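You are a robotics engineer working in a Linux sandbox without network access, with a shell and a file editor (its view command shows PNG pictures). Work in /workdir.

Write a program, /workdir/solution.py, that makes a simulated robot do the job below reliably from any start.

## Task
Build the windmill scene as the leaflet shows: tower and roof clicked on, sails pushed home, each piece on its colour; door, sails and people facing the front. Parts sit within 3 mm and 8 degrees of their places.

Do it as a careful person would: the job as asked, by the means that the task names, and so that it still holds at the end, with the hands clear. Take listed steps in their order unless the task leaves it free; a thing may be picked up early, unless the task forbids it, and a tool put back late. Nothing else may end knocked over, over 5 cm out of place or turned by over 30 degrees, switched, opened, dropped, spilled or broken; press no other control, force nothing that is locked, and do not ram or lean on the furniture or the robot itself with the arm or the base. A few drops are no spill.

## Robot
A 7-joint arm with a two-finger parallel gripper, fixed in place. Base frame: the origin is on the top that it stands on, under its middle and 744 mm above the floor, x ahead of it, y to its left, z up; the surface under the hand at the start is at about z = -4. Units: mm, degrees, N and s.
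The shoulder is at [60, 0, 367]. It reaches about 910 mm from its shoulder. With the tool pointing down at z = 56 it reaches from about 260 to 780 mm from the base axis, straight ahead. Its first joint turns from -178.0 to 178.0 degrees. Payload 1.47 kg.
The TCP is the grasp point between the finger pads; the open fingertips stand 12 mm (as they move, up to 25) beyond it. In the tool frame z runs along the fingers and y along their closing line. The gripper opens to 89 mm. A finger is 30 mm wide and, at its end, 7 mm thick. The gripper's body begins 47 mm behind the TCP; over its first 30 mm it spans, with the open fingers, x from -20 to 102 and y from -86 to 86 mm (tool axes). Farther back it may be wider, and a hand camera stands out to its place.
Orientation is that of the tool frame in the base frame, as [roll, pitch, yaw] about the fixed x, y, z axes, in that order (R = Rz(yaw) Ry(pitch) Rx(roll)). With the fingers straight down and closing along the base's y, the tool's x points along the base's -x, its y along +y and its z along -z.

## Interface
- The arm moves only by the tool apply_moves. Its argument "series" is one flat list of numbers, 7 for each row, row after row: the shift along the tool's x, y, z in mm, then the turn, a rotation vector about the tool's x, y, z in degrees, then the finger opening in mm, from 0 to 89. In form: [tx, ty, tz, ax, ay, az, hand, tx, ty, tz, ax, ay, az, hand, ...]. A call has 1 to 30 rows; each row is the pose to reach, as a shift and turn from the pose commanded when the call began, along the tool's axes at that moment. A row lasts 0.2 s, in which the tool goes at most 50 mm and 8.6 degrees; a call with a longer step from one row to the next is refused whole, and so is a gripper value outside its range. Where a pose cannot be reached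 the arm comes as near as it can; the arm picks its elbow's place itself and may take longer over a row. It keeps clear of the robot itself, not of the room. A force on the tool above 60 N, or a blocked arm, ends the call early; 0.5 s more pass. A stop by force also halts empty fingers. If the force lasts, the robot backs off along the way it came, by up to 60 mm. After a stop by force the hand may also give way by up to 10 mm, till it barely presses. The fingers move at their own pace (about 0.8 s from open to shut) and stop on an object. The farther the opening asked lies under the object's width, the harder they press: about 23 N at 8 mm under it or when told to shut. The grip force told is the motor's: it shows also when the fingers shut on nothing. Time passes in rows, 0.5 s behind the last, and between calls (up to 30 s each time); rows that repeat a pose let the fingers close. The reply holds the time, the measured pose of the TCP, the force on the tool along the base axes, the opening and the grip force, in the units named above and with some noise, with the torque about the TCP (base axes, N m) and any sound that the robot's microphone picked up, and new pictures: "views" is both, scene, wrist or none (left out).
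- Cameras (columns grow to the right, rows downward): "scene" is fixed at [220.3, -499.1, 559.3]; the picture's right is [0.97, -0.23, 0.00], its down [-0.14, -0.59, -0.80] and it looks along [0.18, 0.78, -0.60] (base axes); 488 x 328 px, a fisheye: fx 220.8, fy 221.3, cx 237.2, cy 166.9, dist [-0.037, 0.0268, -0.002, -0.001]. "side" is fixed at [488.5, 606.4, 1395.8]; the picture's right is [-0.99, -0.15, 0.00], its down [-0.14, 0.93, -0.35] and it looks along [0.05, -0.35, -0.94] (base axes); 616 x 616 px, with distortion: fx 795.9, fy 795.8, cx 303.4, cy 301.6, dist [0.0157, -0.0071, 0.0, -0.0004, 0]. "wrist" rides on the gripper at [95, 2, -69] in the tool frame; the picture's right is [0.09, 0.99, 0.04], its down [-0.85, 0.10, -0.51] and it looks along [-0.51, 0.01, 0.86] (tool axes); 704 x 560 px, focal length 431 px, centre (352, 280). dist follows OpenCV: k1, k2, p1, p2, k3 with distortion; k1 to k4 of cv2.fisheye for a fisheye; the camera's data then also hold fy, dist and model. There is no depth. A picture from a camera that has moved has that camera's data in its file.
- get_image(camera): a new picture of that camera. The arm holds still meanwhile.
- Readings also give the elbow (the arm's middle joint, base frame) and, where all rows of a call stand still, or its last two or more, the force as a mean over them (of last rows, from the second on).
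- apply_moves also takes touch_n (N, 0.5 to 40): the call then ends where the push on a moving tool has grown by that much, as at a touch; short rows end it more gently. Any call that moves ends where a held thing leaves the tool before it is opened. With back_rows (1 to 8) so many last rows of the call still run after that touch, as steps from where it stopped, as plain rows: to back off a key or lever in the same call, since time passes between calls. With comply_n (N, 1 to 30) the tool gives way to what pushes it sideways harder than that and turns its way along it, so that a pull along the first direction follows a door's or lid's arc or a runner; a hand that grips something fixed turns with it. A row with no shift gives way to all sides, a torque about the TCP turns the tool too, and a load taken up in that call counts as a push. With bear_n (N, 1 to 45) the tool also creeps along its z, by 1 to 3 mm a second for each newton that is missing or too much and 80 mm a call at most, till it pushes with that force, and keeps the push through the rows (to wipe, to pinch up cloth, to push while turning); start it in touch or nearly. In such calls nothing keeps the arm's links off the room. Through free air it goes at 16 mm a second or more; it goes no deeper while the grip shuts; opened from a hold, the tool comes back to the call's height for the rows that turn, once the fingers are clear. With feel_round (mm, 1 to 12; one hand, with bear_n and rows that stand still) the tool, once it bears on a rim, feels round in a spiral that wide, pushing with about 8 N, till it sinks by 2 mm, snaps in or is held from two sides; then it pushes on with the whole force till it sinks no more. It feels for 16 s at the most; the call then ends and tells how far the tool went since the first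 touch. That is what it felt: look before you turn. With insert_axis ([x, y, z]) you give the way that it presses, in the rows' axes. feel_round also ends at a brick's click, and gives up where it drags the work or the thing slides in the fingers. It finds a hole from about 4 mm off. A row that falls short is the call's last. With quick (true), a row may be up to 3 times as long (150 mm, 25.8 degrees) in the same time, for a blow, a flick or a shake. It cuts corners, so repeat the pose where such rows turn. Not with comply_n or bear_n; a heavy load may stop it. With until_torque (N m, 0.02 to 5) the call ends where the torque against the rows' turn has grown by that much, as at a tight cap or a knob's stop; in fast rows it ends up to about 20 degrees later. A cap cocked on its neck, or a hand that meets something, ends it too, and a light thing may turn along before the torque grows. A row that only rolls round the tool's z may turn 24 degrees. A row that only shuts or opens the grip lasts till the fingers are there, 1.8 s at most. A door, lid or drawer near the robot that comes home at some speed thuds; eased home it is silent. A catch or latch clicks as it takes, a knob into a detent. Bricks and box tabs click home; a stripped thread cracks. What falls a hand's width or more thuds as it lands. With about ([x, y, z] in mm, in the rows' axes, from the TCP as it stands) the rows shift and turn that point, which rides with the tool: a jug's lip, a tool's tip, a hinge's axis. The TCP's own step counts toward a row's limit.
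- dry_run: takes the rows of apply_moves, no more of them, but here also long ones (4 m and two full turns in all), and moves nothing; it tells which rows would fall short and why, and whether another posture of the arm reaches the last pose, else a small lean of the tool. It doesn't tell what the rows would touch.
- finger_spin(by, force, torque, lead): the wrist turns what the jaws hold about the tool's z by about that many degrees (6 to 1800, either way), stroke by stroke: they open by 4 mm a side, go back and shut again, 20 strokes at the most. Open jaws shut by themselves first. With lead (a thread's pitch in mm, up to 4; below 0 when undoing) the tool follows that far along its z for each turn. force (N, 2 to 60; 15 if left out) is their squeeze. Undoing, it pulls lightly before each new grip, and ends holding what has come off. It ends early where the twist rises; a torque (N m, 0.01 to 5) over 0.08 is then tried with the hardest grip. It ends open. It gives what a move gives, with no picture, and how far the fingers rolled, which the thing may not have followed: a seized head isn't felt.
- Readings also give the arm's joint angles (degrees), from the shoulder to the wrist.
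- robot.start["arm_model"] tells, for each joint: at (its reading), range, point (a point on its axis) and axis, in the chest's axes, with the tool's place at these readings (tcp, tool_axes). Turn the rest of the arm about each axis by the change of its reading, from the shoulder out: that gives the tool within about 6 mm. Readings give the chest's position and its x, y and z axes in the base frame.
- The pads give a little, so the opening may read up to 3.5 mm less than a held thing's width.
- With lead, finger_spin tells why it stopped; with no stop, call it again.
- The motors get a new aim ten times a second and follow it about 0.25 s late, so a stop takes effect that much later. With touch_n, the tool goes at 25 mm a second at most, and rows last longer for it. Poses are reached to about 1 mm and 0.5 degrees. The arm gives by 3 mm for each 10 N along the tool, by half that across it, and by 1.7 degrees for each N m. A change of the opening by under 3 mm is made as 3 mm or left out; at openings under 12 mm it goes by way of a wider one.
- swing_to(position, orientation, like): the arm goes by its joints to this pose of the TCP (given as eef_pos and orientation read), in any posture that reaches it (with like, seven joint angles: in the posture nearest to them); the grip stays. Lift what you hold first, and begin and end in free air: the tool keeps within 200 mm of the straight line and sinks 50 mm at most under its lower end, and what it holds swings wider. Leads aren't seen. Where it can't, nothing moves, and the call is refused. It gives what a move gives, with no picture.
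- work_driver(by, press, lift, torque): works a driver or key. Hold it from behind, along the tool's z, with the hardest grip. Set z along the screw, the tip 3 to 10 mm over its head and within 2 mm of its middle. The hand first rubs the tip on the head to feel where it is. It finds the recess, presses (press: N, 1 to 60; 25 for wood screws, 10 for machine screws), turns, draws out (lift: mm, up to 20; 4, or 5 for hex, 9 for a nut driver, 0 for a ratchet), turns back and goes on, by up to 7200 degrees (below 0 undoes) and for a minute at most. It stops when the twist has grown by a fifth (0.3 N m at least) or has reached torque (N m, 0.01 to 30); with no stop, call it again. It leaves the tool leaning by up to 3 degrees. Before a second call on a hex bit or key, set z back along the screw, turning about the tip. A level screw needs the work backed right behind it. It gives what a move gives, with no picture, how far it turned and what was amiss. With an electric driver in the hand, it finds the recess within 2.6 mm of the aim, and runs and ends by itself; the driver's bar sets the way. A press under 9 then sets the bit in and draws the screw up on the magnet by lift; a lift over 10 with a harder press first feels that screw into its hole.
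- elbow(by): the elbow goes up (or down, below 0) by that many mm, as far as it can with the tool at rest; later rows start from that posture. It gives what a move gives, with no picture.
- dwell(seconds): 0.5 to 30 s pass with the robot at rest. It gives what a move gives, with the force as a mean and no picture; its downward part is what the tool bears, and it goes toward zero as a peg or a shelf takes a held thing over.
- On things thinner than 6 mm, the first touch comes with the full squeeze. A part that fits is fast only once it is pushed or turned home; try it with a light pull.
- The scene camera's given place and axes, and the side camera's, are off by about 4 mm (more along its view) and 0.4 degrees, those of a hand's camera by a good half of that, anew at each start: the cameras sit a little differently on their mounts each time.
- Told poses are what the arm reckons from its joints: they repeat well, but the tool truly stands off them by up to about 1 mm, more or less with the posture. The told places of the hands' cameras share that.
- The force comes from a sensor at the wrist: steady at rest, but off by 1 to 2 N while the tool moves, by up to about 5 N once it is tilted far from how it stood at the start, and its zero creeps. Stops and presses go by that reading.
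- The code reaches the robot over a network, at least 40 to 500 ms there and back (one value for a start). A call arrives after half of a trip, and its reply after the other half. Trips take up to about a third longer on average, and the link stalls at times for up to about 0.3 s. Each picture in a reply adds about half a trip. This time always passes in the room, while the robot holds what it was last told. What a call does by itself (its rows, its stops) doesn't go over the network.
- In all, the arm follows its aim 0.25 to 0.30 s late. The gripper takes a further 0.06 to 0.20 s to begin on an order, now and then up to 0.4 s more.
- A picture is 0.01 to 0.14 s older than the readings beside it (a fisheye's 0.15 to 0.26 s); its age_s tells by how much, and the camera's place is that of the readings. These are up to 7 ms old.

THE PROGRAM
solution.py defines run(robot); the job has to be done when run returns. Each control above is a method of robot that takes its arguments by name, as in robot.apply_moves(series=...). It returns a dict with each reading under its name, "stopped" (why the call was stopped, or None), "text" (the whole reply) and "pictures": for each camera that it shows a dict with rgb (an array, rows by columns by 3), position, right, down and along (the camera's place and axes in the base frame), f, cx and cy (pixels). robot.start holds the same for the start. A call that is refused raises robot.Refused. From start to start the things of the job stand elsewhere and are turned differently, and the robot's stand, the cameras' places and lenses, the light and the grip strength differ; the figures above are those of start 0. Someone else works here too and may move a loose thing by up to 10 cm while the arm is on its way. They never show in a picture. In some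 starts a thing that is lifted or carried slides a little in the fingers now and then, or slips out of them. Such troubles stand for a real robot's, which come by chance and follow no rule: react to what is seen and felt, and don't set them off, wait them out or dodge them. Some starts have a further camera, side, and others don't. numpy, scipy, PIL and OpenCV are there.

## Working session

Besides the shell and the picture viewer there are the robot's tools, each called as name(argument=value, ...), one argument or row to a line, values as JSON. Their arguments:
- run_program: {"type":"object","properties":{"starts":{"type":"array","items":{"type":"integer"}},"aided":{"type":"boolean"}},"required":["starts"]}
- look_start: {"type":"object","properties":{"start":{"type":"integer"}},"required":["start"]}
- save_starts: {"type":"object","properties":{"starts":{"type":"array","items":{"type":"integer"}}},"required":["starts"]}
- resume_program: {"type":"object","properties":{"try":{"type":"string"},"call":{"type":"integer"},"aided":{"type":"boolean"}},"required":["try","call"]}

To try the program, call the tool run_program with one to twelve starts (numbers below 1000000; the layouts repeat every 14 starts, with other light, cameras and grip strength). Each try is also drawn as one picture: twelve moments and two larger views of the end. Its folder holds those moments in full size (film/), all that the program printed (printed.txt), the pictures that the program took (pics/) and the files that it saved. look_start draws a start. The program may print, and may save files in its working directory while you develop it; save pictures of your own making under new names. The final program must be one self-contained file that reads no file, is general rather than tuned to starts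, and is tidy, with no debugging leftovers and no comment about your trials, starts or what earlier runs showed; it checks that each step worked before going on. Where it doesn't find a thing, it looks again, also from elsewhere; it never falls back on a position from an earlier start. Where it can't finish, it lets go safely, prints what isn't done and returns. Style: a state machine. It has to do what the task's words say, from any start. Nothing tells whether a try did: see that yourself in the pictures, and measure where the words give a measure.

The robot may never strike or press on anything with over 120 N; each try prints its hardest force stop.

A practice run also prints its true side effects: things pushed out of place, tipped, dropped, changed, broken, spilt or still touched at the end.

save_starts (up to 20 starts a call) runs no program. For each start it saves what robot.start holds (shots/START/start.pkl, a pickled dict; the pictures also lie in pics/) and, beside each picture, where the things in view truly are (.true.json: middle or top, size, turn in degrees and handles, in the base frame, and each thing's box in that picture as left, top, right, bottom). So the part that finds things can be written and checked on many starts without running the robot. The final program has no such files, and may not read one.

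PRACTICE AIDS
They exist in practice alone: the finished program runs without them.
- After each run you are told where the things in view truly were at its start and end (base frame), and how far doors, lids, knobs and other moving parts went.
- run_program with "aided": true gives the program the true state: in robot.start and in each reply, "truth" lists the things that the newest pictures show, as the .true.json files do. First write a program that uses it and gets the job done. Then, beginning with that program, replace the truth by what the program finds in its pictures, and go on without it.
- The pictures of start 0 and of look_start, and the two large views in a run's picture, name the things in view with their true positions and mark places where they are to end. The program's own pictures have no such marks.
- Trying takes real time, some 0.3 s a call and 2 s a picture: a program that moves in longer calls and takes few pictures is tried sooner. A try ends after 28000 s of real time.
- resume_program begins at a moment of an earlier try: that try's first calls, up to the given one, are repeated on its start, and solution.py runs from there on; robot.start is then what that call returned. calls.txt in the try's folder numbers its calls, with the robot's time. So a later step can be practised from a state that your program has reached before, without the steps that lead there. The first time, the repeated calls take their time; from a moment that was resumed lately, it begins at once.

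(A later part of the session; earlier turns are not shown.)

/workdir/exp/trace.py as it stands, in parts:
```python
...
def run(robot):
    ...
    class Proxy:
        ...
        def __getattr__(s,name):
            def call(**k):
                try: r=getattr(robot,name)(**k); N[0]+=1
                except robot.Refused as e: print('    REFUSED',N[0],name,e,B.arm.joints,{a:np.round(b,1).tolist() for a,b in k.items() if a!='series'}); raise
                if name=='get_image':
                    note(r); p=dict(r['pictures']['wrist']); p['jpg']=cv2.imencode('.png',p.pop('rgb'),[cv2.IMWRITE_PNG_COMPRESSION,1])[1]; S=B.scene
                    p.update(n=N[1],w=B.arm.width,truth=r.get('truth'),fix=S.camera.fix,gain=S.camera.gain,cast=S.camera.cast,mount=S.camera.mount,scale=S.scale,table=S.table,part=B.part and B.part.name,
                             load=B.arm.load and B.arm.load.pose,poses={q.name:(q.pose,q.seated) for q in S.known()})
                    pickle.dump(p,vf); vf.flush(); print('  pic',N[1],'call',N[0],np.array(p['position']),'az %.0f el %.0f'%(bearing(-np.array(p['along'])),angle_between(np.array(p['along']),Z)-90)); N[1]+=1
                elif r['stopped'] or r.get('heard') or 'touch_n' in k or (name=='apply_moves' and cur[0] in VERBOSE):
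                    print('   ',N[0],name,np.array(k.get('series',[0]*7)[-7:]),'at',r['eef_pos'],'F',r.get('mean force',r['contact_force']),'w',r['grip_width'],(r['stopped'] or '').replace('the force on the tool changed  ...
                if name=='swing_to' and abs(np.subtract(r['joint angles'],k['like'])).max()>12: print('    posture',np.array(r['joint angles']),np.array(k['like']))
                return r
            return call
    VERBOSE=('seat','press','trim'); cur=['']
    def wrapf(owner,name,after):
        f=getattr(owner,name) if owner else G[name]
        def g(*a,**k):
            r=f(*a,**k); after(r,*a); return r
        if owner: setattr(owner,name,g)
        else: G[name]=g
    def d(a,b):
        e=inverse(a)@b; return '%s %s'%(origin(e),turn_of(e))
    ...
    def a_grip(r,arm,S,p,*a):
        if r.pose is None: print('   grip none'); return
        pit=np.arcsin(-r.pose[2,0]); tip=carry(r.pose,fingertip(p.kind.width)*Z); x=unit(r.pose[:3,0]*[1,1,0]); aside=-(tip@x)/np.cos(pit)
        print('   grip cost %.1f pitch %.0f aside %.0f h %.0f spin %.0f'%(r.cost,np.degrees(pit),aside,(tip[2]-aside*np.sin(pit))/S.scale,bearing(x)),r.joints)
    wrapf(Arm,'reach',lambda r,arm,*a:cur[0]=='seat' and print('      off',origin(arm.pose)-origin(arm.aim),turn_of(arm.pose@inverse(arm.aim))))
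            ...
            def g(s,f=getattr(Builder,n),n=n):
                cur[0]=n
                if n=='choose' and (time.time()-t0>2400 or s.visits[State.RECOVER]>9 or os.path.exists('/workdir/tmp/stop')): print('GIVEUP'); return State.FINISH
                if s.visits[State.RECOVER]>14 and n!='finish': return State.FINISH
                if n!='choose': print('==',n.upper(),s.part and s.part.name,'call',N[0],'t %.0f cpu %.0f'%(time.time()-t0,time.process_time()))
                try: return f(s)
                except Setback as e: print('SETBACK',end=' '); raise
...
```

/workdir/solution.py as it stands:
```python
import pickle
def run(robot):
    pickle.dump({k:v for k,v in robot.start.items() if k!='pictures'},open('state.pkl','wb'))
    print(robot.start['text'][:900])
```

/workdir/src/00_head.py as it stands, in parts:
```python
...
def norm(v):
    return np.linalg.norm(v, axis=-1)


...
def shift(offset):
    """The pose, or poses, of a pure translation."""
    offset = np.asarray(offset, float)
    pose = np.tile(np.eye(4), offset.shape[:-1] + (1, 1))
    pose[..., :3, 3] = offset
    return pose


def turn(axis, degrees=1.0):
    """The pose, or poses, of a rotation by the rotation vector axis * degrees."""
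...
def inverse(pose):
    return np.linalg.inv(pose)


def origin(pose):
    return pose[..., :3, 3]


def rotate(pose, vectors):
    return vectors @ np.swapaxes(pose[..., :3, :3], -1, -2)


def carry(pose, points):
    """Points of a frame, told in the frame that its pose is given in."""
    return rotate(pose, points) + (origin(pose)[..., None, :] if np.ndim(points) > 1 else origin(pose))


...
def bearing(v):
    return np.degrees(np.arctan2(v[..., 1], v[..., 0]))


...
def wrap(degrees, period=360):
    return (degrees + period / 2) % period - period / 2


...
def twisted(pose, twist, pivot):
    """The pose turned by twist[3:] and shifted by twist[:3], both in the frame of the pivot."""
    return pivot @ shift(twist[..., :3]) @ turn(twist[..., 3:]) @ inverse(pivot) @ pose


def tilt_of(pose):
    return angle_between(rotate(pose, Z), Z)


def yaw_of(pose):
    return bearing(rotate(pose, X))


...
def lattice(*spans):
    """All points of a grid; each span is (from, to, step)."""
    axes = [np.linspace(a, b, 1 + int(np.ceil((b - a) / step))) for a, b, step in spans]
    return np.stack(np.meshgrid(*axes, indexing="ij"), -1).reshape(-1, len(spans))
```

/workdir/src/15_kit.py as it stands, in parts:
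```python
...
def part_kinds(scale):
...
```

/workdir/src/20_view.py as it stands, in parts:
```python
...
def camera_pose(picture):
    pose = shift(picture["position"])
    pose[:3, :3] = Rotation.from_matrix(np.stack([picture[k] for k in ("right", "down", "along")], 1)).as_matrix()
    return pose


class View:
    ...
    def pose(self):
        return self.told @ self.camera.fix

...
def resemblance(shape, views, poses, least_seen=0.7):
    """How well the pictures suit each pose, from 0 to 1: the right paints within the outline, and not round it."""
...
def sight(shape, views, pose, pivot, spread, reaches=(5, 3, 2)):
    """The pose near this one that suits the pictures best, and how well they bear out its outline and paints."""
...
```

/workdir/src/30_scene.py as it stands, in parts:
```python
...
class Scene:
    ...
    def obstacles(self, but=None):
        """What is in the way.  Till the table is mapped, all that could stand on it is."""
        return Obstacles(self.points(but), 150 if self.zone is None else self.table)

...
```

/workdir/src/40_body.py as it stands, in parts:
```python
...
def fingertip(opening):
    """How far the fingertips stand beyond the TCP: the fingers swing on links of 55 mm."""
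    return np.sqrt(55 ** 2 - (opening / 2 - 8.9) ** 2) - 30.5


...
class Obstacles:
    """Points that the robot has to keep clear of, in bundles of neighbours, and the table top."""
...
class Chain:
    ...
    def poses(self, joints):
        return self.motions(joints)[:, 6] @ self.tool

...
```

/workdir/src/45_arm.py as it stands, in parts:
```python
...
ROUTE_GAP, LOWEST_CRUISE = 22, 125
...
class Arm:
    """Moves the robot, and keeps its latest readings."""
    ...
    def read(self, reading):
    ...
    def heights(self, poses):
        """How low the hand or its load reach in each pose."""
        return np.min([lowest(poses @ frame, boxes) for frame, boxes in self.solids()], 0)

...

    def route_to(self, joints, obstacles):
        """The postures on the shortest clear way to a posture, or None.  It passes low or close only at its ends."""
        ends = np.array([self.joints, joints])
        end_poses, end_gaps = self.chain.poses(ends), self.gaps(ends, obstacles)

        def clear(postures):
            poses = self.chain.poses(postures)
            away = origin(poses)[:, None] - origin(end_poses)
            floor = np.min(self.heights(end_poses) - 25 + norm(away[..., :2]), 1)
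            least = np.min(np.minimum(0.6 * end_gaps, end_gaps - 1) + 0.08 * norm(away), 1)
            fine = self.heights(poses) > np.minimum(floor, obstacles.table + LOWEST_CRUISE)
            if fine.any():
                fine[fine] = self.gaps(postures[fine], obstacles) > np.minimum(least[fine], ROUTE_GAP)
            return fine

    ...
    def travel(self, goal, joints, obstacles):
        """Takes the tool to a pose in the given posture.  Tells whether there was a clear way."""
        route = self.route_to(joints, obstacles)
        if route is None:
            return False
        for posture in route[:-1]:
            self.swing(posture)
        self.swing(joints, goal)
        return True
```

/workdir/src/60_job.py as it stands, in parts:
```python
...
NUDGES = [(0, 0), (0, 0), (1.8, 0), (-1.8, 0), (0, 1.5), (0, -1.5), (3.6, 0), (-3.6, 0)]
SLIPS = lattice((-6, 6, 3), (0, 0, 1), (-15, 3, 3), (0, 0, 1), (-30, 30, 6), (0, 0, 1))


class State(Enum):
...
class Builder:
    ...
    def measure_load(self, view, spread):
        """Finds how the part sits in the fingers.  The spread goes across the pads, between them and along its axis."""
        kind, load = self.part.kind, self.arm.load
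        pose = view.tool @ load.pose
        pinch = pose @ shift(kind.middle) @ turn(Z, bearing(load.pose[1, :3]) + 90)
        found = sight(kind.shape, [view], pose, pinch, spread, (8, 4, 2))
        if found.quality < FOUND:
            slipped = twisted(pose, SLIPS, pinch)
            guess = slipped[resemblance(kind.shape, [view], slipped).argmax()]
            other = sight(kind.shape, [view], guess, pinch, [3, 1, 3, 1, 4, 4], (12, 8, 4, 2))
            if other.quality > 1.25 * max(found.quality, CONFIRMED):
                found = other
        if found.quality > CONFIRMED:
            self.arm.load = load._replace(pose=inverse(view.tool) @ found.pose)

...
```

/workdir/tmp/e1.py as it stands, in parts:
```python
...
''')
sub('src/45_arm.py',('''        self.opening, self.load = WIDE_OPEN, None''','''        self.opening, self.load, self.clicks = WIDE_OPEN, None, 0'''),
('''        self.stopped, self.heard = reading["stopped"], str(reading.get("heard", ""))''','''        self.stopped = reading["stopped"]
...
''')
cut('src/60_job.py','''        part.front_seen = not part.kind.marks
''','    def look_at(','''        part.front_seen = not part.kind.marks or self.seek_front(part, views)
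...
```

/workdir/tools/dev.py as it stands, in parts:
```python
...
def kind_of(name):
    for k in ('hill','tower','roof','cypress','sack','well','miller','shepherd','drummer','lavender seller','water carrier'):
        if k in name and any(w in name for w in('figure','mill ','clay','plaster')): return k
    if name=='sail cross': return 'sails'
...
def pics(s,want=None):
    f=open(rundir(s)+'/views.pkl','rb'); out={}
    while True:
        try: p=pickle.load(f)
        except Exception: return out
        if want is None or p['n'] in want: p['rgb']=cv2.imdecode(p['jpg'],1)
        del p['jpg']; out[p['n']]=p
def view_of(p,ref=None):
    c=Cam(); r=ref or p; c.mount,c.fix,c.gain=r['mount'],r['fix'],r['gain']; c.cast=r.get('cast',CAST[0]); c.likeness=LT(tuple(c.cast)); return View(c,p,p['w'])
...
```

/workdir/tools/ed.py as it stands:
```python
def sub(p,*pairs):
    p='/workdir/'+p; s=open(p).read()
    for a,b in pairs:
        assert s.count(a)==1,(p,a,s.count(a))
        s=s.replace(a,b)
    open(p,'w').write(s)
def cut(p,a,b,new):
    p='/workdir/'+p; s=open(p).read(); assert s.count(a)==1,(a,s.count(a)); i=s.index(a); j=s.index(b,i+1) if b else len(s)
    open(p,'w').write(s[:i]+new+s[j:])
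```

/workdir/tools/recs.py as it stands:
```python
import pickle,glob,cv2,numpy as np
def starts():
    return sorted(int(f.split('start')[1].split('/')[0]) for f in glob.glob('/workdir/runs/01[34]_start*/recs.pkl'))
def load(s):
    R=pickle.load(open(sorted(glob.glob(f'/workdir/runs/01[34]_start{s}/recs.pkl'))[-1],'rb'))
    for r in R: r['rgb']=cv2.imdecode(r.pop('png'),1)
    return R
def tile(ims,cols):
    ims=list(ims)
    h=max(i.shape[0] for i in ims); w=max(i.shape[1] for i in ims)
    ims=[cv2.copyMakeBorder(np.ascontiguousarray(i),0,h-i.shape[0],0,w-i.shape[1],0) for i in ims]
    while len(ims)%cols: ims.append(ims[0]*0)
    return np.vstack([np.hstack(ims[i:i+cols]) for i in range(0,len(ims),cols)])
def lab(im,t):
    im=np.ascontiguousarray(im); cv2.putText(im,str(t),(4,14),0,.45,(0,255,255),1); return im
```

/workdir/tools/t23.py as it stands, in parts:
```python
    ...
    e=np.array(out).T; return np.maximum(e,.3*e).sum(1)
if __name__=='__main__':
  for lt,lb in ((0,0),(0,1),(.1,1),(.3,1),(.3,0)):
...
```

```bash
cd /workdir/tools && cat > t41.py <<'E'
from dev import *
# collect held-part pictures in which the part is not where it was believed
out=[]
for d in sorted(glob.glob('/workdir/runs/02[0-5]_*/views.pkl'))+sorted(glob.glob('/workdir/runs/01[89]_*/views.pkl')):
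    s=os.path.basename(os.path.dirname(d)); P=pics(s,[]); want=[]
    if not P: continue
    K=part_kinds(P[max(P)]['scale']); prev=None
    for n,p in P.items():
        if p['load'] is None or not p['truth']: prev=None; continue
        k=K[p['part']]; tool=camera_pose(p)@inverse(p['mount']); pose=tool@p['load']; h=k.hull; mid=carry(pose,(h.max(0)+h.min(0))/2)
        c=[t for t in p['truth'] if kind_of(t['name'])==p['part'].replace('left ','').replace('right ','')]
        if not c: continue
        t=min(c,key=lambda t:norm(mid-t['centre'])); e=np.subtract(t['centre'],mid)
        if (norm(e)>2.5 or abs(t['tilt']-tilt_of(pose))>4) and p['part']!='sails' or norm(e)>4:
            pinch=pose@turn(Z,bearing(p['load'][1,:3])+90)
            if prev is None: print(s,n,p['part'],'true-believed in pinch frame',rotate(inverse(pinch),e).round(1),'tilt %.0f/%s'%(tilt_of(pose),t['tilt']),'yaw %.0f'%wrap(t['yaw']-yaw_of(pose),k.period),'pitch %.0f'%np.degrees(np.arcsin(-inverse(p['load'])[2,0])),'w',p['w']); want.append(n)
            prev=n
    out+=[(s,n) for n in want]
pickle.dump(out,open('/workdir/tmp/slid.pkl','wb'))
E
python t41.py
```

```text
020_start67 35 roof true-believed in pinch frame [-0.2  0.5 -2.5] tilt 0/0 yaw 0 pitch 16 w 61.2
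020_start67 114 miller true-believed in pinch frame [-0.1  1.5 -0.2] tilt 0/5 yaw 1 pitch 17 w 24.4
020_start68 35 roof true-believed in pinch frame [-0.6  0.1 -0.3] tilt 0/5 yaw 0 pitch -0 w 57.2
020_start68 59 right cypress true-believed in pinch frame [ 0.1 -0.3  4.3] tilt 0/1 yaw 1 pitch 30 w 25.5
020_start68 85 sack true-believed in pinch frame [-0.3  0.5 -2.5] tilt 0/0 yaw -4 pitch 17 w 24.9
020_start69 52 left cypress true-believed in pinch frame [ 2.3  1.9 -6.9] tilt 0/2 yaw -6 pitch 30 w 28.4
020_start69 59 right cypress true-believed in pinch frame [ 1.3 -0.2  2.8] tilt 0/0 yaw -0 pitch 30 w 28.4
020_start69 80 sack true-believed in pinch frame [-0.4 -0.9 -3.4] tilt 0/1 yaw 3 pitch 17 w 26.8
020_start69 88 well true-believed in pinch frame [ 2.7 -0.2  0.4] tilt 0/0 yaw 3 pitch -8 w 28.4
020_start69 294 left cypress true-believed in pinch frame [  6.8  -0.1 -22.2] tilt 0/5 yaw -6 pitch 8 w 19.6
020_start70 20 tower true-believed in pinch frame [-1.1 -0.1 -2.8] tilt 91/91 yaw -105 pitch 60 w 59.5
020_start70 25 tower true-believed in pinch frame [ 1.3  0.5 -6.8] tilt 0/0 yaw -1 pitch -0 w 59.1
020_start70 35 roof true-believed in pinch frame [ 1.5  0.2 -2.3] tilt 0/0 yaw 0 pitch -0 w 64.4
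020_start70 59 right cypress true-believed in pinch frame [0.6 0.6 2.6] tilt 0/1 yaw -4 pitch 30 w 28.3
020_start70 81 sack true-believed in pinch frame [-0.1  0.8 -2.6] tilt 0/0 yaw -4 pitch 17 w 27.6
020_start70 95 water carrier true-believed in pinch frame [ 0.1 -0.5 -2.7] tilt 0/0 yaw 0 pitch -0 w 26.0
020_start71 74 right cypress true-believed in pinch frame [-0.6 -0.1  4.1] tilt 0/0 yaw 1 pitch 30 w 24.5
020_start71 96 drummer true-believed in pinch frame [-0.4 -0.2 -3.7] tilt 0/1 yaw 0 pitch 17 w 21.7
020_start71 124 water carrier true-believed in pinch frame [-0.9  2.5 -0.4] tilt 0/0 yaw -1 pitch 17 w 27.6
020_start72 94 water carrier true-believed in pinch frame [ 0.5 -3.   0.4] tilt 0/0 yaw 1 pitch -0 w 27.7
020_start79 20 tower true-believed in pinch frame [-2.4 -0.6 -2.8] tilt 91/91 yaw -76 pitch 30 w 55.5
020_start79 25 tower true-believed in pinch frame [ 0.9  0.8 -2.6] tilt 0/0 yaw 0 pitch 0 w 55.5
020_start79 37 roof true-believed in pinch frame [ 0.8 -0.4 -2.8] tilt 0/0 yaw -0 pitch 0 w 60.4
020_start79 55 left cypress true-believed in pinch frame [-1.  -0.3 -2.4] tilt 0/0 yaw -7 pitch 30 w 26.8
020_start79 62 right cypress true-believed in pinch frame [-0.9  0.  -2.5] tilt 0/1 yaw -2 pitch 29 w 27.2
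020_start79 82 sack true-believed in pinch frame [-0.9  1.1 -2.4] tilt 0/0 yaw 6 pitch 17 w 25.6
020_start79 106 well true-believed in pinch frame [ 0.3  1.1 -3.4] tilt 0/1 yaw -1 pitch 29 w 27.2
020_start79 112 water carrier true-believed in pinch frame [ 1.5  3.4 -1.5] tilt 0/0 yaw 1 pitch -0 w 30.0
020_start79 120 lavender seller true-believed in pinch frame [ 0.1 -0.4 -2.5] tilt 0/0 yaw -2 pitch 17 w 24.0
020_start79 126 miller true-believed in pinch frame [-0.7  0.7 -2.5] tilt 0/0 yaw -0 pitch 17 w 23.6
021_start73 38 roof true-believed in pinch frame [-0.5 -1.3 -2.3] tilt 0/3 yaw -2 pitch 8 w 62.4
021_start74 34 roof true-believed in pinch frame [ 1.3  0.1 -2.1] tilt 0/0 yaw 1 pitch -8 w 64.4
021_start75 94 water carrier true-believed in pinch frame [-1.   2.2  1.5] tilt 0/0 yaw -1 pitch -8 w 27.6
021_start75 108 miller true-believed in pinch frame [-1.3  0.8  2.4] tilt 0/6 yaw 2 pitch 30 w 22.3
021_start84 34 tower true-believed in pinch frame [-3.7 -0.4  0.5] tilt 91/91 yaw 1 pitch 60 w 60.1
021_start84 38 tower true-believed in pinch frame [-0.8 -0.7 -2.8] tilt 0/0 yaw 0 pitch 0 w 59.7
021_start84 48 roof true-believed in pinch frame [ 1.3  1.  -3.3] tilt 0/0 yaw 1 pitch 0 w 63.7
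021_start84 67 left cypress true-believed in pinch frame [-0.  -1.3 -2.3] tilt 0/0 yaw -4 pitch 0 w 26.7
021_start84 87 shepherd true-believed in pinch frame [ 1.2 -0.2 -2.3] tilt 0/0 yaw -1 pitch 17 w 25.1
021_start84 94 sack true-believed in pinch frame [-1.1  1.5 -3.4] tilt 0/0 yaw 7 pitch 17 w 27.7
021_start84 101 well true-believed in pinch frame [-0.9  1.6 -1.8] tilt 0/1 yaw 2 pitch 8 w 28.7
021_start84 116 lavender seller true-believed in pinch frame [ 2.3 -0.5 -1.7] tilt 0/1 yaw 0 pitch 0 w 25.1
021_start84 123 miller true-believed in pinch frame [ 1.2 -0.1 -2.4] tilt 0/0 yaw 0 pitch 16 w 25.7
021_start84 154 sails true-believed in pinch frame [-11.1  -0.6   0.9] tilt 90/79 yaw -0 pitch 60 w 20.5
021_start84 217 roof true-believed in pinch frame [-0.4 -0.5 -3. ] tilt 0/0 yaw -112 pitch -0 w 64.4
021_start84 221 roof true-believed in pinch frame [-1.   0.8 -3.1] tilt 0/0 yaw -1 pitch 0 w 64.4
022_start81 24 tower true-believed in pinch frame [  1.    0.1 -19.3] tilt 0/0 yaw 7 pitch 0 w 55.6
022_start82 81 sack true-believed in pinch frame [ 1.1 -0.4 -3. ] tilt 0/0 yaw -4 pitch 17 w 24.9
022_start82 95 water carrier true-believed in pinch frame [2.2 0.2 2.6] tilt 0/1 yaw 0 pitch 9 w 22.9
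022_start85 44 sails true-believed in pinch frame [-1.9 -0.6 -6.9] tilt 90/88 yaw -27 pitch 30 w 17.2
022_start85 68 drummer true-believed in pinch frame [-0.4  0.2 -6.2] tilt 1/1 yaw 0 pitch 17 w 21.6
022_start85 96 water carrier true-believed in pinch frame [-0.5  3.  -0.9] tilt 0/0 yaw 1 pitch 17 w 27.6
022_start86 100 water carrier true-believed in pinch frame [ 0.4 -2.8 -1.3] tilt 0/0 yaw 1 pitch -0 w 27.5
022_start87 46 roof true-believed in pinch frame [ 0.   0.3 -3.1] tilt 0/0 yaw -1 pitch 0 w 62.7
022_start88 25 tower true-believed in pinch frame [ 0.2 -0.4 -3. ] tilt 0/1 yaw 1 pitch 0 w 58.8
022_start88 52 left cypress true-believed in pinch frame [ 0.7 -0.1  2.6] tilt 0/1 yaw -1 pitch 30 w 28.3
022_start88 87 well true-believed in pinch frame [ 0.7 -0.2 -2.8] tilt 0/0 yaw -2 pitch 8 w 28.3
022_start98 20 tower true-believed in pinch frame [-7.5 -0.7  1.4] tilt 91/69 yaw 97 pitch 60 w 59.2
022_start98 59 left cypress true-believed in pinch frame [-0.   0.1  2.8] tilt 0/0 yaw -1 pitch 0 w 27.3
022_start98 115 miller true-believed in pinch frame [0.7 1.3 1.7] tilt 0/5 yaw 1 pitch 17 w 25.7
023_start89 110 water carrier true-believed in pinch frame [-0.4  2.5 -0.3] tilt 0/1 yaw -1 pitch -8 w 27.6
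023_start90 75 right cypress true-believed in pinch frame [-1.1  0.1  3.9] tilt 0/0 yaw -1 pitch 30 w 27.2
023_start90 109 sack true-believed in pinch frame [-0.8  0.4 -8.5] tilt 0/0 yaw 0 pitch 30 w 25.9
023_start91 36 roof true-believed in pinch frame [ 1.  -0.4 -2.6] tilt 0/0 yaw -3 pitch 0 w 64.2
023_start92 25 tower true-believed in pinch frame [-0.5  1.1 -5.2] tilt 0/1 yaw -4 pitch 0 w 52.6
023_start92 53 left cypress true-believed in pinch frame [-0.2  0.7  2.5] tilt 0/0 yaw -4 pitch 17 w 25.7
023_start93 95 water carrier true-believed in pinch frame [ 0.9 -4.  -0.7] tilt 0/0 yaw 1 pitch -0 w 29.9
025_start102 45 sails true-believed in pinch frame [-3.8  1.6 -0.2] tilt 90/88 yaw 0 pitch 45 w 20.3
025_start102 68 right cypress true-believed in pinch frame [ 1.1 -0.6  3.4] tilt 0/1 yaw -5 pitch 30 w 28.4
025_start102 115 well true-believed in pinch frame [-1.7 -1.1 -2.2] tilt 0/1 yaw -7 pitch 8 w 28.4
025_start102 129 lavender seller true-believed in pinch frame [ 0.5 -1.2 -2.9] tilt 0/0 yaw -1 pitch 8 w 25.2
025_start103 114 sack true-believed in pinch frame [ 0.2 -0.2 -2.7] tilt 0/0 yaw 4 pitch 17 w 23.7
025_start103 123 well true-believed in pinch frame [-0.2 -0.3 -5.5] tilt 0/0 yaw 3 pitch 17 w 24.4
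025_start103 161 water carrier true-believed in pinch frame [-0.1  2.9  0.5] tilt 0/0 yaw -2 pitch -8 w 27.6
025_start103 175 miller true-believed in pinch frame [0.2 0.9 1.3] tilt 0/5 yaw -0 pitch 30 w 22.3
025_start107 99 well true-believed in pinch frame [ 0.3  1.3 -4.3] tilt 0/0 yaw -0 pitch 17 w 26.8
025_start107 146 well true-believed in pinch frame [ 0.3  0.9 -2.9] tilt 0/0 yaw 5 pitch 8 w 26.8
025_start107 153 water carrier true-believed in pinch frame [-0.  -2.6 -1. ] tilt 0/0 yaw 0 pitch -0 w 30.0
025_start109 24 tower true-believed in pinch frame [ 0.7 -0.4 -5.6] tilt 0/0 yaw -6 pitch -0 w 56.4
025_start109 58 left cypress true-believed in pinch frame [-1.1  0.3  2.9] tilt 0/0 yaw 2 pitch 45 w 27.6
025_start109 65 right cypress true-believed in pinch frame [-0.8  0.2  4.2] tilt 0/0 yaw 5 pitch 30 w 27.6
025_start109 144 miller true-believed in pinch frame [-12.1  -0.2   3.6] tilt 92/44 yaw 67 pitch 30 w 24.0
018_start51 20 tower true-believed in pinch frame [-1.9 -1.2 -4.1] tilt 91/91 yaw -78 pitch 30 w 55.6
018_start51 24 tower true-believed in pinch frame [ 0.8 -0.3 -2.7] tilt 0/0 yaw 0 pitch -0 w 56.4
018_start51 37 roof true-believed in pinch frame [ 0.4  0.1 -2.8] tilt 0/0 yaw 0 pitch 0 w 60.1
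018_start51 72 left cypress true-believed in pinch frame [-0.5 -0.1 -2.6] tilt 0/0 yaw 2 pitch 30 w 26.8
018_start51 79 right cypress true-believed in pinch frame [-0.1 -0.2 -3. ] tilt 0/0 yaw -2 pitch 30 w 26.8
018_start51 86 drummer true-believed in pinch frame [ 0.6  0.  -2.7] tilt 0/0 yaw 0 pitch 8 w 24.4
018_start51 93 shepherd true-believed in pinch frame [ 2.1 -0.2 -2.9] tilt 0/1 yaw 1 pitch -30 w 23.7
018_start51 105 sack true-believed in pinch frame [-0. -0. -3.] tilt 0/0 yaw -5 pitch 17 w 25.6
018_start51 112 well true-believed in pinch frame [ 0.9  0.8 -2.6] tilt 0/0 yaw 4 pitch 17 w 27.2
018_start51 119 water carrier true-believed in pinch frame [ 1.8 -3.  -3.1] tilt 0/0 yaw 1 pitch -0 w 30.0
018_start51 138 miller true-believed in pinch frame [-0.2  0.2 -3.7] tilt 0/0 yaw 1 pitch 30 w 23.7
018_start51 143 miller true-believed in pinch frame [-1.2 -0.  -4.1] tilt 0/1 yaw 1 pitch 30 w 23.7
018_start51 148 miller true-believed in pinch frame [-0.6  0.3 -3.4] tilt 0/1 yaw 2 pitch 30 w 24.4
018_start51 153 miller true-believed in pinch frame [-0.5  0.4 -2.8] tilt 0/0 yaw 2 pitch 30 w 23.7
018_start51 158 miller true-believed in pinch frame [-0.8  0.  -3.2] tilt 0/0 yaw 1 pitch 30 w 24.4
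018_start51 163 miller true-believed in pinch frame [-1.3  0.  -3.1] tilt 0/0 yaw 1 pitch 30 w 24.4
018_start51 168 miller true-believed in pinch frame [-0.1 -0.2 -2.6] tilt 0/0 yaw 1 pitch 17 w 23.7
018_start52 54 sails true-believed in pinch frame [-7.5 -1.5  3.3] tilt 111/67 yaw 41 pitch 66 w 19.2
018_start54 25 tower true-believed in pinch frame [ 1.2  0.1 -3.8] tilt 0/0 yaw 3 pitch -8 w 54.0
018_start54 86 drummer true-believed in pinch frame [ 0.4  0.7 -4.2] tilt 0/1 yaw 0 pitch -8 w 22.8
018_start54 114 water carrier true-believed in pinch frame [ 0.2  0.1 -4.9] tilt 0/0 yaw -0 pitch 8 w 22.8
018_start55 20 tower true-believed in pinch frame [ 1.3 -1.   1.9] tilt 91/91 yaw -91 pitch 45 w 59.2
018_start55 38 tower true-believed in pinch frame [ 0.9 -1.8  1.6] tilt 91/91 yaw -17 pitch 45 w 59.6
018_start55 58 left cypress true-believed in pinch frame [3.5 0.3 2. ] tilt 0/0 yaw 2 pitch 30 w 28.4
018_start55 65 right cypress true-believed in pinch frame [2.3 0.4 2.1] tilt 0/0 yaw -4 pitch 30 w 28.4
018_start55 73 drummer true-believed in pinch frame [0.9 0.6 2.5] tilt 0/0 yaw -3 pitch 0 w 25.2
018_start55 101 water carrier true-believed in pinch frame [1.  1.  2.3] tilt 0/2 yaw 2 pitch 17 w 24.8
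018_start55 114 miller true-believed in pinch frame [2.9 0.2 1. ] tilt 0/0 yaw -7 pitch 30 w 25.2
018_start56 67 drummer true-believed in pinch frame [ 0.9 -0.1 -5.1] tilt 0/2 yaw -0 pitch 30 w 25.1
018_start57 50 roof true-believed in pinch frame [-1.5  0.7 -2.2] tilt 0/1 yaw 0 pitch 31 w 54.9
018_start57 61 sails true-believed in pinch frame [ 1.2  0.4 -5.4] tilt 89/90 yaw 39 pitch -47 w 17.6
018_start57 98 sails true-believed in pinch frame [-16.2  -1.2   3. ] tilt 90/71 yaw 31 pitch 45 w 17.2
018_start57 105 sails true-believed in pinch frame [-0.5  0.3 -5.1] tilt 90/90 yaw -0 pitch 60 w 17.2
018_start57 184 water carrier true-believed in pinch frame [ 0.9  3.4 -0.3] tilt 0/0 yaw 0 pitch 17 w 27.6
019_start58 67 left cypress true-believed in pinch frame [ 1.6 -0.8  2.2] tilt 0/2 yaw 4 pitch 28 w 24.8
019_start58 74 right cypress true-believed in pinch frame [-1.1 -1.   2.4] tilt 0/1 yaw 7 pitch 16 w 24.8
019_start58 81 drummer true-believed in pinch frame [0.2 2.3 1.1] tilt 0/1 yaw -1 pitch -0 w 22.4
019_start58 87 shepherd true-believed in pinch frame [1.3 2.4 2.3] tilt 0/3 yaw -1 pitch 8 w 22.7
019_start58 101 well true-believed in pinch frame [-2.3 -0.8  1.5] tilt 0/0 yaw -4 pitch 8 w 25.1
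019_start58 115 lavender seller true-believed in pinch frame [ 0.3 -2.5  1.9] tilt 0/2 yaw -1 pitch -0 w 21.9
019_start59 56 roof true-believed in pinch frame [-0.2 -0.2 -2.6] tilt 0/0 yaw 0 pitch 8 w 62.0
019_start59 137 miller true-believed in pinch frame [-2.6  0.  -3.8] tilt 0/1 yaw 2 pitch 17 w 24.6
019_start60 88 drummer true-believed in pinch frame [ 0.2 -0.9 -2.4] tilt 0/0 yaw 1 pitch -8 w 25.8
019_start61 115 well true-believed in pinch frame [-1.8  0.  -3. ] tilt 0/1 yaw 2 pitch 17 w 24.4
019_start61 122 water carrier true-believed in pinch frame [-1.4  3.1 -0.8] tilt 0/1 yaw -2 pitch -8 w 27.6
019_start61 141 miller true-believed in pinch frame [-1.1 -0.4 -4.3] tilt 0/3 yaw 1 pitch 17 w 19.6
019_start63 20 tower true-believed in pinch frame [-2.7  0.1 -1.9] tilt 91/91 yaw -92 pitch 60 w 59.9
019_start63 24 tower true-believed in pinch frame [ 1.  -1.  -3.7] tilt 0/0 yaw -1 pitch 0 w 59.1
019_start63 53 roof true-believed in pinch frame [ 0.7 -0.2 -3.7] tilt 0/0 yaw -41 pitch 8 w 64.1
019_start63 57 roof true-believed in pinch frame [ 0.2 -0.3 -3.6] tilt 0/0 yaw 1 pitch 8 w 64.4
019_start63 75 left cypress true-believed in pinch frame [-0.1 -0.5 -2.9] tilt 0/0 yaw -4 pitch 30 w 28.8
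019_start63 82 right cypress true-believed in pinch frame [-0.4  0.  -2.8] tilt 0/0 yaw 7 pitch 30 w 28.8
019_start63 89 drummer true-believed in pinch frame [ 1.8 -0.2 -2.4] tilt 0/0 yaw -1 pitch -8 w 26.0
019_start63 96 shepherd true-believed in pinch frame [-0.7 -0.7 -3.3] tilt 0/0 yaw 1 pitch 30 w 26.0
019_start63 100 shepherd true-believed in pinch frame [ 1.1  0.1 -3.4] tilt 0/0 yaw -0 pitch 8 w 26.0
019_start63 107 sack true-believed in pinch frame [-0.2 -0.4 -3.4] tilt 0/0 yaw -3 pitch 30 w 27.7
019_start63 114 well true-believed in pinch frame [ 0.6  0.  -3. ] tilt 0/0 yaw 2 pitch 8 w 28.8
019_start63 123 water carrier true-believed in pinch frame [ 0.7 -0.7 -2.8] tilt 0/1 yaw 0 pitch 8 w 25.2
019_start63 130 lavender seller true-believed in pinch frame [ 1.  -0.  -3.7] tilt 0/0 yaw -0 pitch -0 w 26.0
019_start63 137 miller true-believed in pinch frame [ 0.1  0.1 -3.6] tilt 0/0 yaw 0 pitch 17 w 26.0
019_start63 148 sails true-believed in pinch frame [-3.5 -1.  -2.9] tilt 90/90 yaw 43 pitch 45 w 20.4
019_start65 20 tower true-believed in pinch frame [-2.6 -1.2 -3.7] tilt 91/91 yaw -115 pitch 30 w 55.7
019_start65 45 roof true-believed in pinch frame [ 1.  -1.2 -3. ] tilt 0/0 yaw -0 pitch -0 w 60.0
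019_start65 156 water carrier true-believed in pinch frame [-0.2 -4.  -1.6] tilt 0/0 yaw 0 pitch 0 w 30.0
019_start65 164 lavender seller true-believed in pinch frame [ 0.3  0.2 -2.6] tilt 0/0 yaw 0 pitch 17 w 24.3
019_start65 171 miller true-believed in pinch frame [ 0.2 -0.6 -2.5] tilt 0/0 yaw -1 pitch -0 w 24.3
```

```bash
cd /workdir/tools && cat > t42.py <<'E'
from dev import *
from multiprocessing import Pool
from collections import defaultdict
cv2.setNumThreads(1)
def one(s):
    P=pics(s,[]); want=[n for n,p in P.items() if p['load'] is not None and p['truth'] and (P[n-1]['load'] is None)]
    if not want: return []
    P=pics(s,want); K=part_kinds(P[max(P)]['scale']); out=[]
    for n in want:
        p=P[n]; kind=K[p['part']]; view=view_of(p); pose=view.tool@p['load']; h=kind.hull; m=(h.max(0)+h.min(0))/2
        c=[t for t in p['truth'] if kind_of(t['name'])==p['part'].replace('left ','').replace('right ','')]
        if not c: continue
        t=min(c,key=lambda t:norm(carry(pose,m)-t['centre']))
        pinch=pose@shift(kind.middle)@turn(Z,bearing(p['load'][1,:3])+90)
        R=[sight(kind.shape,[view],pose,pinch,kind.slack,(8,4,2))]
        y=view.tool[:3,1]; down=-(Z-y*y[2])
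        sl=shift(np.outer(np.arange(3,25,1.5),down))@pose
        R.append(sight(kind.shape,[view],sl[resemblance(kind.shape,[view],sl).argmax()],pinch,kind.slack,(8,4,2)))
        R.append(max((sight(kind.shape,[view],shift(d*down)@pose,pinch,kind.slack,(8,4,2)) for d in (4,8,12,16,20)),key=quality_of))
        sl=twisted(pose,SLIPS,pinch)
        R.append(sight(kind.shape,[view],sl[resemblance(kind.shape,[view],sl).argmax()],pinch,[3,1,3,1,4,4],(12,8,4,2)))
        pad=view.tool@shift(fingertip(p['w'])*Z-8*Z); sl=twisted(pose,lattice((-6,6,3),(0,0,1),(-3,9,3),(0,0,1),(-54,54,6),(0,0,1)),pad)
        g=sl[resemblance(kind.shape,[view],sl).argmax()]
        R.append(sight(kind.shape,[view],g,g@inverse(pose)@pinch,[3,1,3,1,4,4],(12,8,4,2)))
        out.append((s,n,p['part'],[(r.quality,norm(t['centre']-carry(r.pose,m)),abs(tilt_of(r.pose)-t['tilt'])) for r in R]))
    return out
if __name__=='__main__':
    S=[os.path.basename(os.path.dirname(d)) for d in sorted(glob.glob('/workdir/runs/02[0-5]_*/views.pkl'))+sorted(glob.glob('/workdir/runs/01[89]_*/views.pkl'))]
    with Pool(os.cpu_count()) as pool: R=sum(pool.map(one,S,1),[])
    pickle.dump(R,open('/workdir/tmp/t42.pkl','wb'))
E
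nproc; time OMP_NUM_THREADS=1 python t42.py; python - <<'E'
import pickle,numpy as np
R=pickle.load(open('/workdir/tmp/t42.pkl','rb')); print(len(R))
for s,n,p,r in R:
    r=np.array(r); 
    if r[0,1]>4.2 or r[0,2]>6 or (r[1:,0].max()>1.15*r[0,0] and (r[r[:,0].argmax(),1]>r[0,1]+1.5 or r[r[:,0].argmax(),2]>r[0,2]+4)): print(s[1:].replace('_start','/'),n,p[:7],' | '.join('%.2f %.0f %.0f'%tuple(x) for x in r))
E
```

```text
2
743
20/68 85 sack 0.38 1 1 | 0.46 1 1 | 0.46 1 1 | 0.47 3 8 | 0.46 3 8
20/69 52 left cy 0.26 8 1 | 0.45 4 0 | 0.45 4 2 | 0.54 3 0 | 0.54 3 0
20/69 294 left cy 0.23 23 1 | 0.35 6 1 | 0.35 6 2 | 0.68 2 0 | 0.68 2 0
21/75 45 sails 0.39 3 2 | 0.33 9 2 | 0.38 7 2 | 0.47 5 0 | 0.47 5 0
21/84 48 roof 0.64 5 1 | 0.35 2 1 | 0.37 2 2 | 0.57 4 2 | 0.46 5 3
21/84 154 sails 0.27 11 12 | 0.32 4 11 | 0.32 5 11 | 0.30 1 4 | 0.29 1 3
22/81 24 tower 0.28 19 0 | 0.53 2 0 | 0.53 2 0 | 0.29 22 20 | 0.24 22 39
22/85 44 sails 0.15 7 2 | 0.15 7 2 | 0.14 8 2 | 0.39 2 0 | 0.40 2 0
22/98 20 tower 0.19 8 21 | 0.22 5 19 | 0.42 5 7 | 0.77 2 0 | 0.78 2 0
23/90 109 sack 0.21 9 0 | 0.49 1 1 | 0.49 1 1 | 0.33 7 31 | 0.34 8 30
23/92 25 tower 0.39 5 2 | 0.52 1 0 | 0.52 1 0 | 0.54 2 0 | 0.24 10 28
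25/109 24 tower 0.31 5 1 | 0.26 20 1 | 0.44 2 0 | 0.18 5 30 | 0.19 22 45
25/109 144 miller 0.19 12 49 | 0.20 10 48 | 0.20 9 48 | 0.21 18 82 | 0.38 5 3
18/55 58 left cy 0.54 5 1 | 0.35 8 2 | 0.54 5 1 | 0.54 5 2 | 0.54 5 2
18/55 100 water c 0.46 3 1 | 0.46 3 1 | 0.45 4 0 | 0.57 5 1 | 0.57 5 1
18/55 107 lavende 0.52 3 1 | 0.52 3 1 | 0.50 4 0 | 0.65 5 1 | 0.65 5 1
18/57 98 sails 0.17 17 19 | 0.18 9 19 | 0.19 7 19 | 0.59 3 1 | 0.49 2 0
19/58 133 sails 0.18 2 0 | 0.18 4 0 | 0.21 12 0 | 0.21 14 9 | 0.20 10 5
19/63 53 roof 0.51 5 0 | 0.42 1 1 | 0.36 1 2 | 0.61 4 1 | 0.61 4 1
19/63 57 roof 0.54 4 0 | 0.30 2 0 | 0.34 2 3 | 0.25 3 4 | 0.52 3 1
real	0m57.721s
user	1m51.317s
sys	0m0.903s
```

```bash
cd /workdir && W=200 bash tools/sec.sh 107 'SEAT well' 'refit|off |pic' | head -24; W=200 bash tools/sec.sh 103 'SEAT well' 'refit|off |pic' | head -20; cat tools/sec.sh; grep -h FEEL runs/025_start107/log.txt | head -2 | cut -c100-900
```

```text
== SEAT well call 401 t 548 cpu 56
 measure_load well 1 q 0.29 [ 0. -0.2 -0.7] [-0. -0.1 -0. ] ERR [1.5 0.2 3.6] yaw 0.0 tilt 0.0/0
 measure_load well 1 q 0.44 [-0.4 -0.3 -0.7] [ -0.2 -12.6 -1.5] ERR [ 3.4 -4.7 -0.6] yaw 0.0 tilt 42.5/0
 405 [ 45. 2.7 67.6 4. -42.5 3.3 0. ] at [406.2, 80.9, 61.2] F [0.16, -0.33, -0.09] w 26.8 
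 measure_load well 1 q 0.32 [-0. 0.4 0. ] [ 0. -0.2 0. ] ERR [ 1.2 -4.6 3.2] yaw 0.0 tilt 0.1/43
 measure_load well 1 q 0.25 [-3.7 0.2 -2.7] [0.4 3.8 1.8] ERR [ 2.3 -7.8 3.5] yaw 0.0 tilt 14.1/43
 407 [ 8.1 0.9 3.9 0.1 -0.2 0.1 0. ] at [407.7, 81.2, 52.4] F [0.05, -0.15, -0.36] w 26.8 
 408 [13.9 0.3 8.1 0. -0. 0. 0. ] at [407.5, 81.2, 47.7] F [0.0, -0.4, 0.8] w 26.8 stopped in row 7: touc 
 409 [ 9.8 0.2 5.7 0. -0. 0. 0. ] at [407.7, 81.0, 47.7] F [-0.3, -0.4, 0.8] w 26.8 stopped in row 2: touc 
 410 [0 0 0 0 0 0 0] at [409.6, 80.6, 47.6] F [-0.24, -0.42, 2.92] w 26.8 FEEL 
 measure_load well 1 q 0.06 [ 0.1 -1.2 -0. ] [-0. -0. -0.] ERR [ 3. -4.3 3.1] yaw 0.0 tilt 0.3/43
 measure_load well 1 q 0.14 [ 0.1 -0.3 -0.2] [0.1 0.3 0.7] ERR [ 2. -4.4 -12.1] yaw 0.0 tilt 17.8/43
 412 [-5.2 -0.1 -3. -0. 0. 0. 0. ] at [410.2, 81.3, 53.4] F [-0.3, 0.0, -0.3] w 26.8 
 413 [-6.1 -1.9 -5.3 0.3 0. 0.5 0. ] at [408.0, 82.2, 60.8] F [-0.13, -0.24, -0.17] w 26.8 
 measure_load well 1 q 0.30 [-0. 0. -0.8] [ 0. -0.4 0.1] ERR [ 1.6 -4.6 3.1] yaw 0.0 tilt 0.2/43
 measure_load well 1 q 0.14 [-0. -0.5 -0.5] [ 0. 0.3 -0.8] ERR [0.6 1.6 6.4] yaw 0.0 tilt 29.4/43
 415 [ 7.8 0.7 5. 0.4 -0.4 0.3 0. ] at [408.9, 81.8, 51.9] F [-0.07, -0.24, -0.24] w 26.8 
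 416 [13.6 0.2 7.8 0. -0. -0. 0. ] at [409.3, 81.8, 47.3] F [0.2, -0.2, 0.5] w 26.8 stopped in row 7: touc 
 417 [ 9.6 0.2 5.5 0. -0. 0. 0. ] at [409.5, 81.5, 47.3] F [0.0, 0.0, 0.8] w 26.8 stopped in row 3: touc 
 418 [0 0 0 0 0 0 0] at [411.9, 80.6, 47.2] F [-0.44, -0.3, 2.99] w 26.8 FEEL 1.0]] 
 measure_load well 1 q 0.05 [-0.2 0.3 -0. ] [ 0. -0. -0.] ERR [ 1.7 -5.1 3.8] yaw 0.0 tilt 0.2/44
 measure_load well 1 q 0.10 [ 0.2 -0.1 1.9] [-0. -0.8 0.2] ERR [ 3.5 -10.3 -0.4] yaw 0.0 tilt 5.3/44
 420 [-5.2 -0.1 -3. -0. 0. 0. 0. ] at [412.2, 81.8, 52.9] F [-0.2, 0.1, -0.3] w 26.8 
 421 [-6.1 -3.2 -5.4 1.1 0.1 0.3 0. ] at [408.8, 81.9, 61.1] F [-0.16, -0.15, -0.27] w 26.8 
#!/bin/bash
# sec.sh start 'regex of state header' [exclude]
d=$(ls -d /workdir/runs/*_start$1 2>/dev/null | tail -1); [ -d /workdir/runs/$1 ] && d=/workdir/runs/$1
awk -v p="$2" '/^== /{on=($0~p)} on' $d/log.txt | grep -v -E "^  pic|posture${3:+|$3}" | sed 's/apply_moves //; s/  */ /g' | cut -c1-${W:-230}

] awk: fatal: cannot open file `/workdir/runs/026_start103/log.txt' for reading: No such file or directory
```

```bash
cd /workdir && python - <<'E'
import sys; sys.path.insert(0,'tools')
from ed import sub
sub('src/60_job.py',
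('''SLIPS = lattice((-6, 6, 3), (0, 0, 1), (-15, 3, 3), (0, 0, 1), (-30, 30, 6), (0, 0, 1))
''','''SLIDES = [4, 8, 12, 16, 20]             # how far a part may have slid down between the pads, and how it may have swung
SWINGS = lattice((-6, 6, 3), (0, 0, 1), (-3, 9, 3), (0, 0, 1), (-54, 54, 6), (0, 0, 1))
'''),
('''        pose = view.tool @ load.pose
        pinch = pose @ shift(kind.middle) @ turn(Z, bearing(load.pose[1, :3]) + 90)
        found = sight(kind.shape, [view], pose, pinch, spread, (8, 4, 2))
        if found.quality < FOUND:
            slipped = twisted(pose, SLIPS, pinch)
            guess = slipped[resemblance(kind.shape, [view], slipped).argmax()]
            other = sight(kind.shape, [view], guess, pinch, [3, 1, 3, 1, 4, 4], (12, 8, 4, 2))
            if other.quality > 1.25 * max(found.quality, CONFIRMED):
                found = other
''','''        pose, between = view.tool @ load.pose, rotate(view.tool, Y)
        pinch = shift(kind.middle) @ turn(Z, bearing(load.pose[1, :3]) + 90)
        found = sight(kind.shape, [view], pose, pose @ pinch, spread, (8, 4, 2))
        if found.quality < FOUND:
            pads, lever = view.tool @ shift((fingertip(load.width) - 8) * Z), min(0.15 + tilt_of(pose) / 100, 1)
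            swung = twisted(pose, SWINGS * [1, 1, 1, 1, lever, 1], pads)
            swung = swung[resemblance(kind.shape, [view], swung).argmax()]
            other = max(sight(kind.shape, [view], swung, swung @ pinch, [3, 1, 3, 1, 4, 4], (12, 8, 4, 2)),
                        *(sight(kind.shape, [view], slid, slid @ pinch, spread, (8, 4, 2))
                          for slid in shift(np.outer(SLIDES, between * between[2] - Z)) @ pose), key=quality_of)
            if other.quality > 1.25 * max(found.quality, CONFIRMED):
                found = other
'''))
sub('src/45_arm.py',
('''    def route_to(self, joints, obstacles):
''','''    def route_to(self, joints, obstacles, cruise):
'''),
('np.minimum(floor, obstacles.table + LOWEST_CRUISE)','np.minimum(floor, cruise)'),
('''        route = self.route_to(joints, obstacles)
        if route is None:
            return False
''','''        cruise, level = obstacles.table + LOWEST_CRUISE, self.heights(self.pose[None])[0] - 25
        route = self.route_to(joints, obstacles, cruise)
        if route is None and level < cruise:
            route = self.route_to(joints, obstacles, level)
        if route is None:
            return False
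'''))
E
cd tools; cat > t40.py <<'E'
from dev import *
from route import R, explain
st=pickle.load(open('/workdir/runs/026_start103/state.pkl','rb'))
s0=pickle.load(open('/workdir/shots/5/start.pkl','rb'))
r=R(); r.start=s0; arm=Arm(r); arm.read(st); arm.aim=arm.pose
O=Obstacles(*pickle.load(open('/workdir/tmp/o103.pkl','rb')))
j=np.array([arm.joints[0], -30, 0, 110, 0, 70, 0]); ends=np.array([arm.joints,j])
print(arm.route_to(j,O,125),arm.route_to(j,O,arm.heights(arm.pose[None])[0]-25))
w=np.linspace(arm.joints,j,30); print(np.c_[origin(arm.chain.poses(w)),arm.heights(arm.chain.poses(w))][:12].round())
E
python t40.py; sed -n 1,120p ../src/00_head.py | grep -n "^def \|^[A-Z]" 
```

```text
None [array([-22., -30.,   0., 110.,   0.,  70.,   0.])]
[[ 303.   35.  126.   97.]
 [ 335.   26.  140.  111.]
 [ 365.   16.  157.  127.]
 [ 393.    4.  175.  145.]
 [ 417.  -10.  195.  164.]
 [ 439.  -24.  216.  184.]
 [ 458.  -39.  237.  203.]
 [ 474.  -55.  260.  223.]
 [ 487.  -71.  282.  244.]
 [ 498.  -87.  304.  266.]
 [ 505. -102.  326.  290.]
 [ 510. -118.  348.  315.]]
3:Lengths are in mm, except those of the kit's parts: these are in kit units (the
19:X, Y, Z = np.eye(3)
20:FIXED = 1e-4            # the spread of a number that a fit has to leave alone
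25:def unit(v):
30:def norm(v):
34:def dot(a, b):
38:def shift(offset):
46:def turn(axis, degrees=1.0):
55:def inverse(pose):
59:def origin(pose):
63:def rotate(pose, vectors):
67:def carry(pose, points):
72:def turn_of(pose):
77:def angle_between(a, b):
81:def bearing(v):
85:def heading(degrees):
90:def wrap(degrees, period=360):
94:def swivel(a, b):
99:def twisted(pose, twist, pivot):
104:def tilt_of(pose):
108:def yaw_of(pose):
112:def upright(pose):
116:def lattice(*spans):
```

```bash
cd /workdir && cat build.sh && python - <<'E'
import sys; sys.path.insert(0,'tools')
from ed import sub
sub('exp/trace.py',
('''            def call(**k):
''','''            def call(**k):
                if B.arm.load is None: armed[0]=None
                elif name in ('apply_moves','swing_to') and cur[0] in ('pick','seat') and DROP:
                    if armed[0] is None: armed[0]=int(RNG.integers(2,7)) if RNG.random()<DROP and armed[1]<4 and B.part.tries<2 else 0
                    if armed[0]>0:
                        armed[0]-=1
                        if armed[0]==0 or (cur[0]=='seat' and name=='apply_moves'):
                            armed[0]=0; armed[1]+=1; w=min(B.arm.width+12,89); sg=RNG.choice([-1,1]); step=np.array([3*sg,0,0,RNG.normal(0,1.5),5*sg,0])
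                            print('   DROP',B.part.name,origin(B.arm.pose))
                            robot.apply_moves(series=np.ravel([np.r_[step*(i+1),0] for i in range(2)]).tolist())
                            robot.apply_moves(series=np.ravel([np.r_[step,w]]*2).tolist()); robot.dwell(seconds=0.5); N[0]+=4
                            return robot.apply_moves(series=np.ravel([np.r_[-step*min(i+1,3),0] for i in range(6)]).tolist())
'''),
("    VERBOSE=","    armed=[None,0]; RNG=np.random.default_rng(int(robot.start['pictures']['wrist']['rgb'][::9,::9].sum()))\n    VERBOSE="),
("time.time()-t0>2400 or s.visits[State.RECOVER]>9","time.time()-t0>4000 or s.visits[State.RECOVER]>24"),
("s.visits[State.RECOVER]>14 and","s.visits[State.RECOVER]>28 and"))
E
cat > build.sh <<'E'
#!/bin/bash
cd /workdir
if [ "$1" = final ]; then cat src/*.py > solution.py; else (cat src/*.py exp/trace.py; echo "DROP=${DROP:-0}") > solution.py; fi
python -m py_compile solution.py && wc -l solution.py
E
DROP=0.35 ./build.sh; cat tools/sum.sh
```

```text
#!/bin/sh
cd /workdir
if [ "$1" = final ]; then cat src/*.py > solution.py; else cat src/*.py exp/trace.py > solution.py; fi
python -m py_compile solution.py && (python -m pyflakes solution.py 2>/dev/null; wc -l solution.py)
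2159 solution.py
#!/bin/bash
# sum.sh runno
for d in /workdir/runs/$1_start*; do echo "## ${d##*start} (L$(( ${d##*start} % 14 )))"; grep -e SETBACK -e LOST -e CRASH -e GIVEUP -e "^END" -e "Not done" -e "is built" $d/log.txt | sed 's/SETBACK //; s/^ *//' | cut -c1-110 | uniq -c | sed 's/^ *1 //; s/^ *//' | tr '\n' '|' | cut -c1-${W:-900}; echo; done
```

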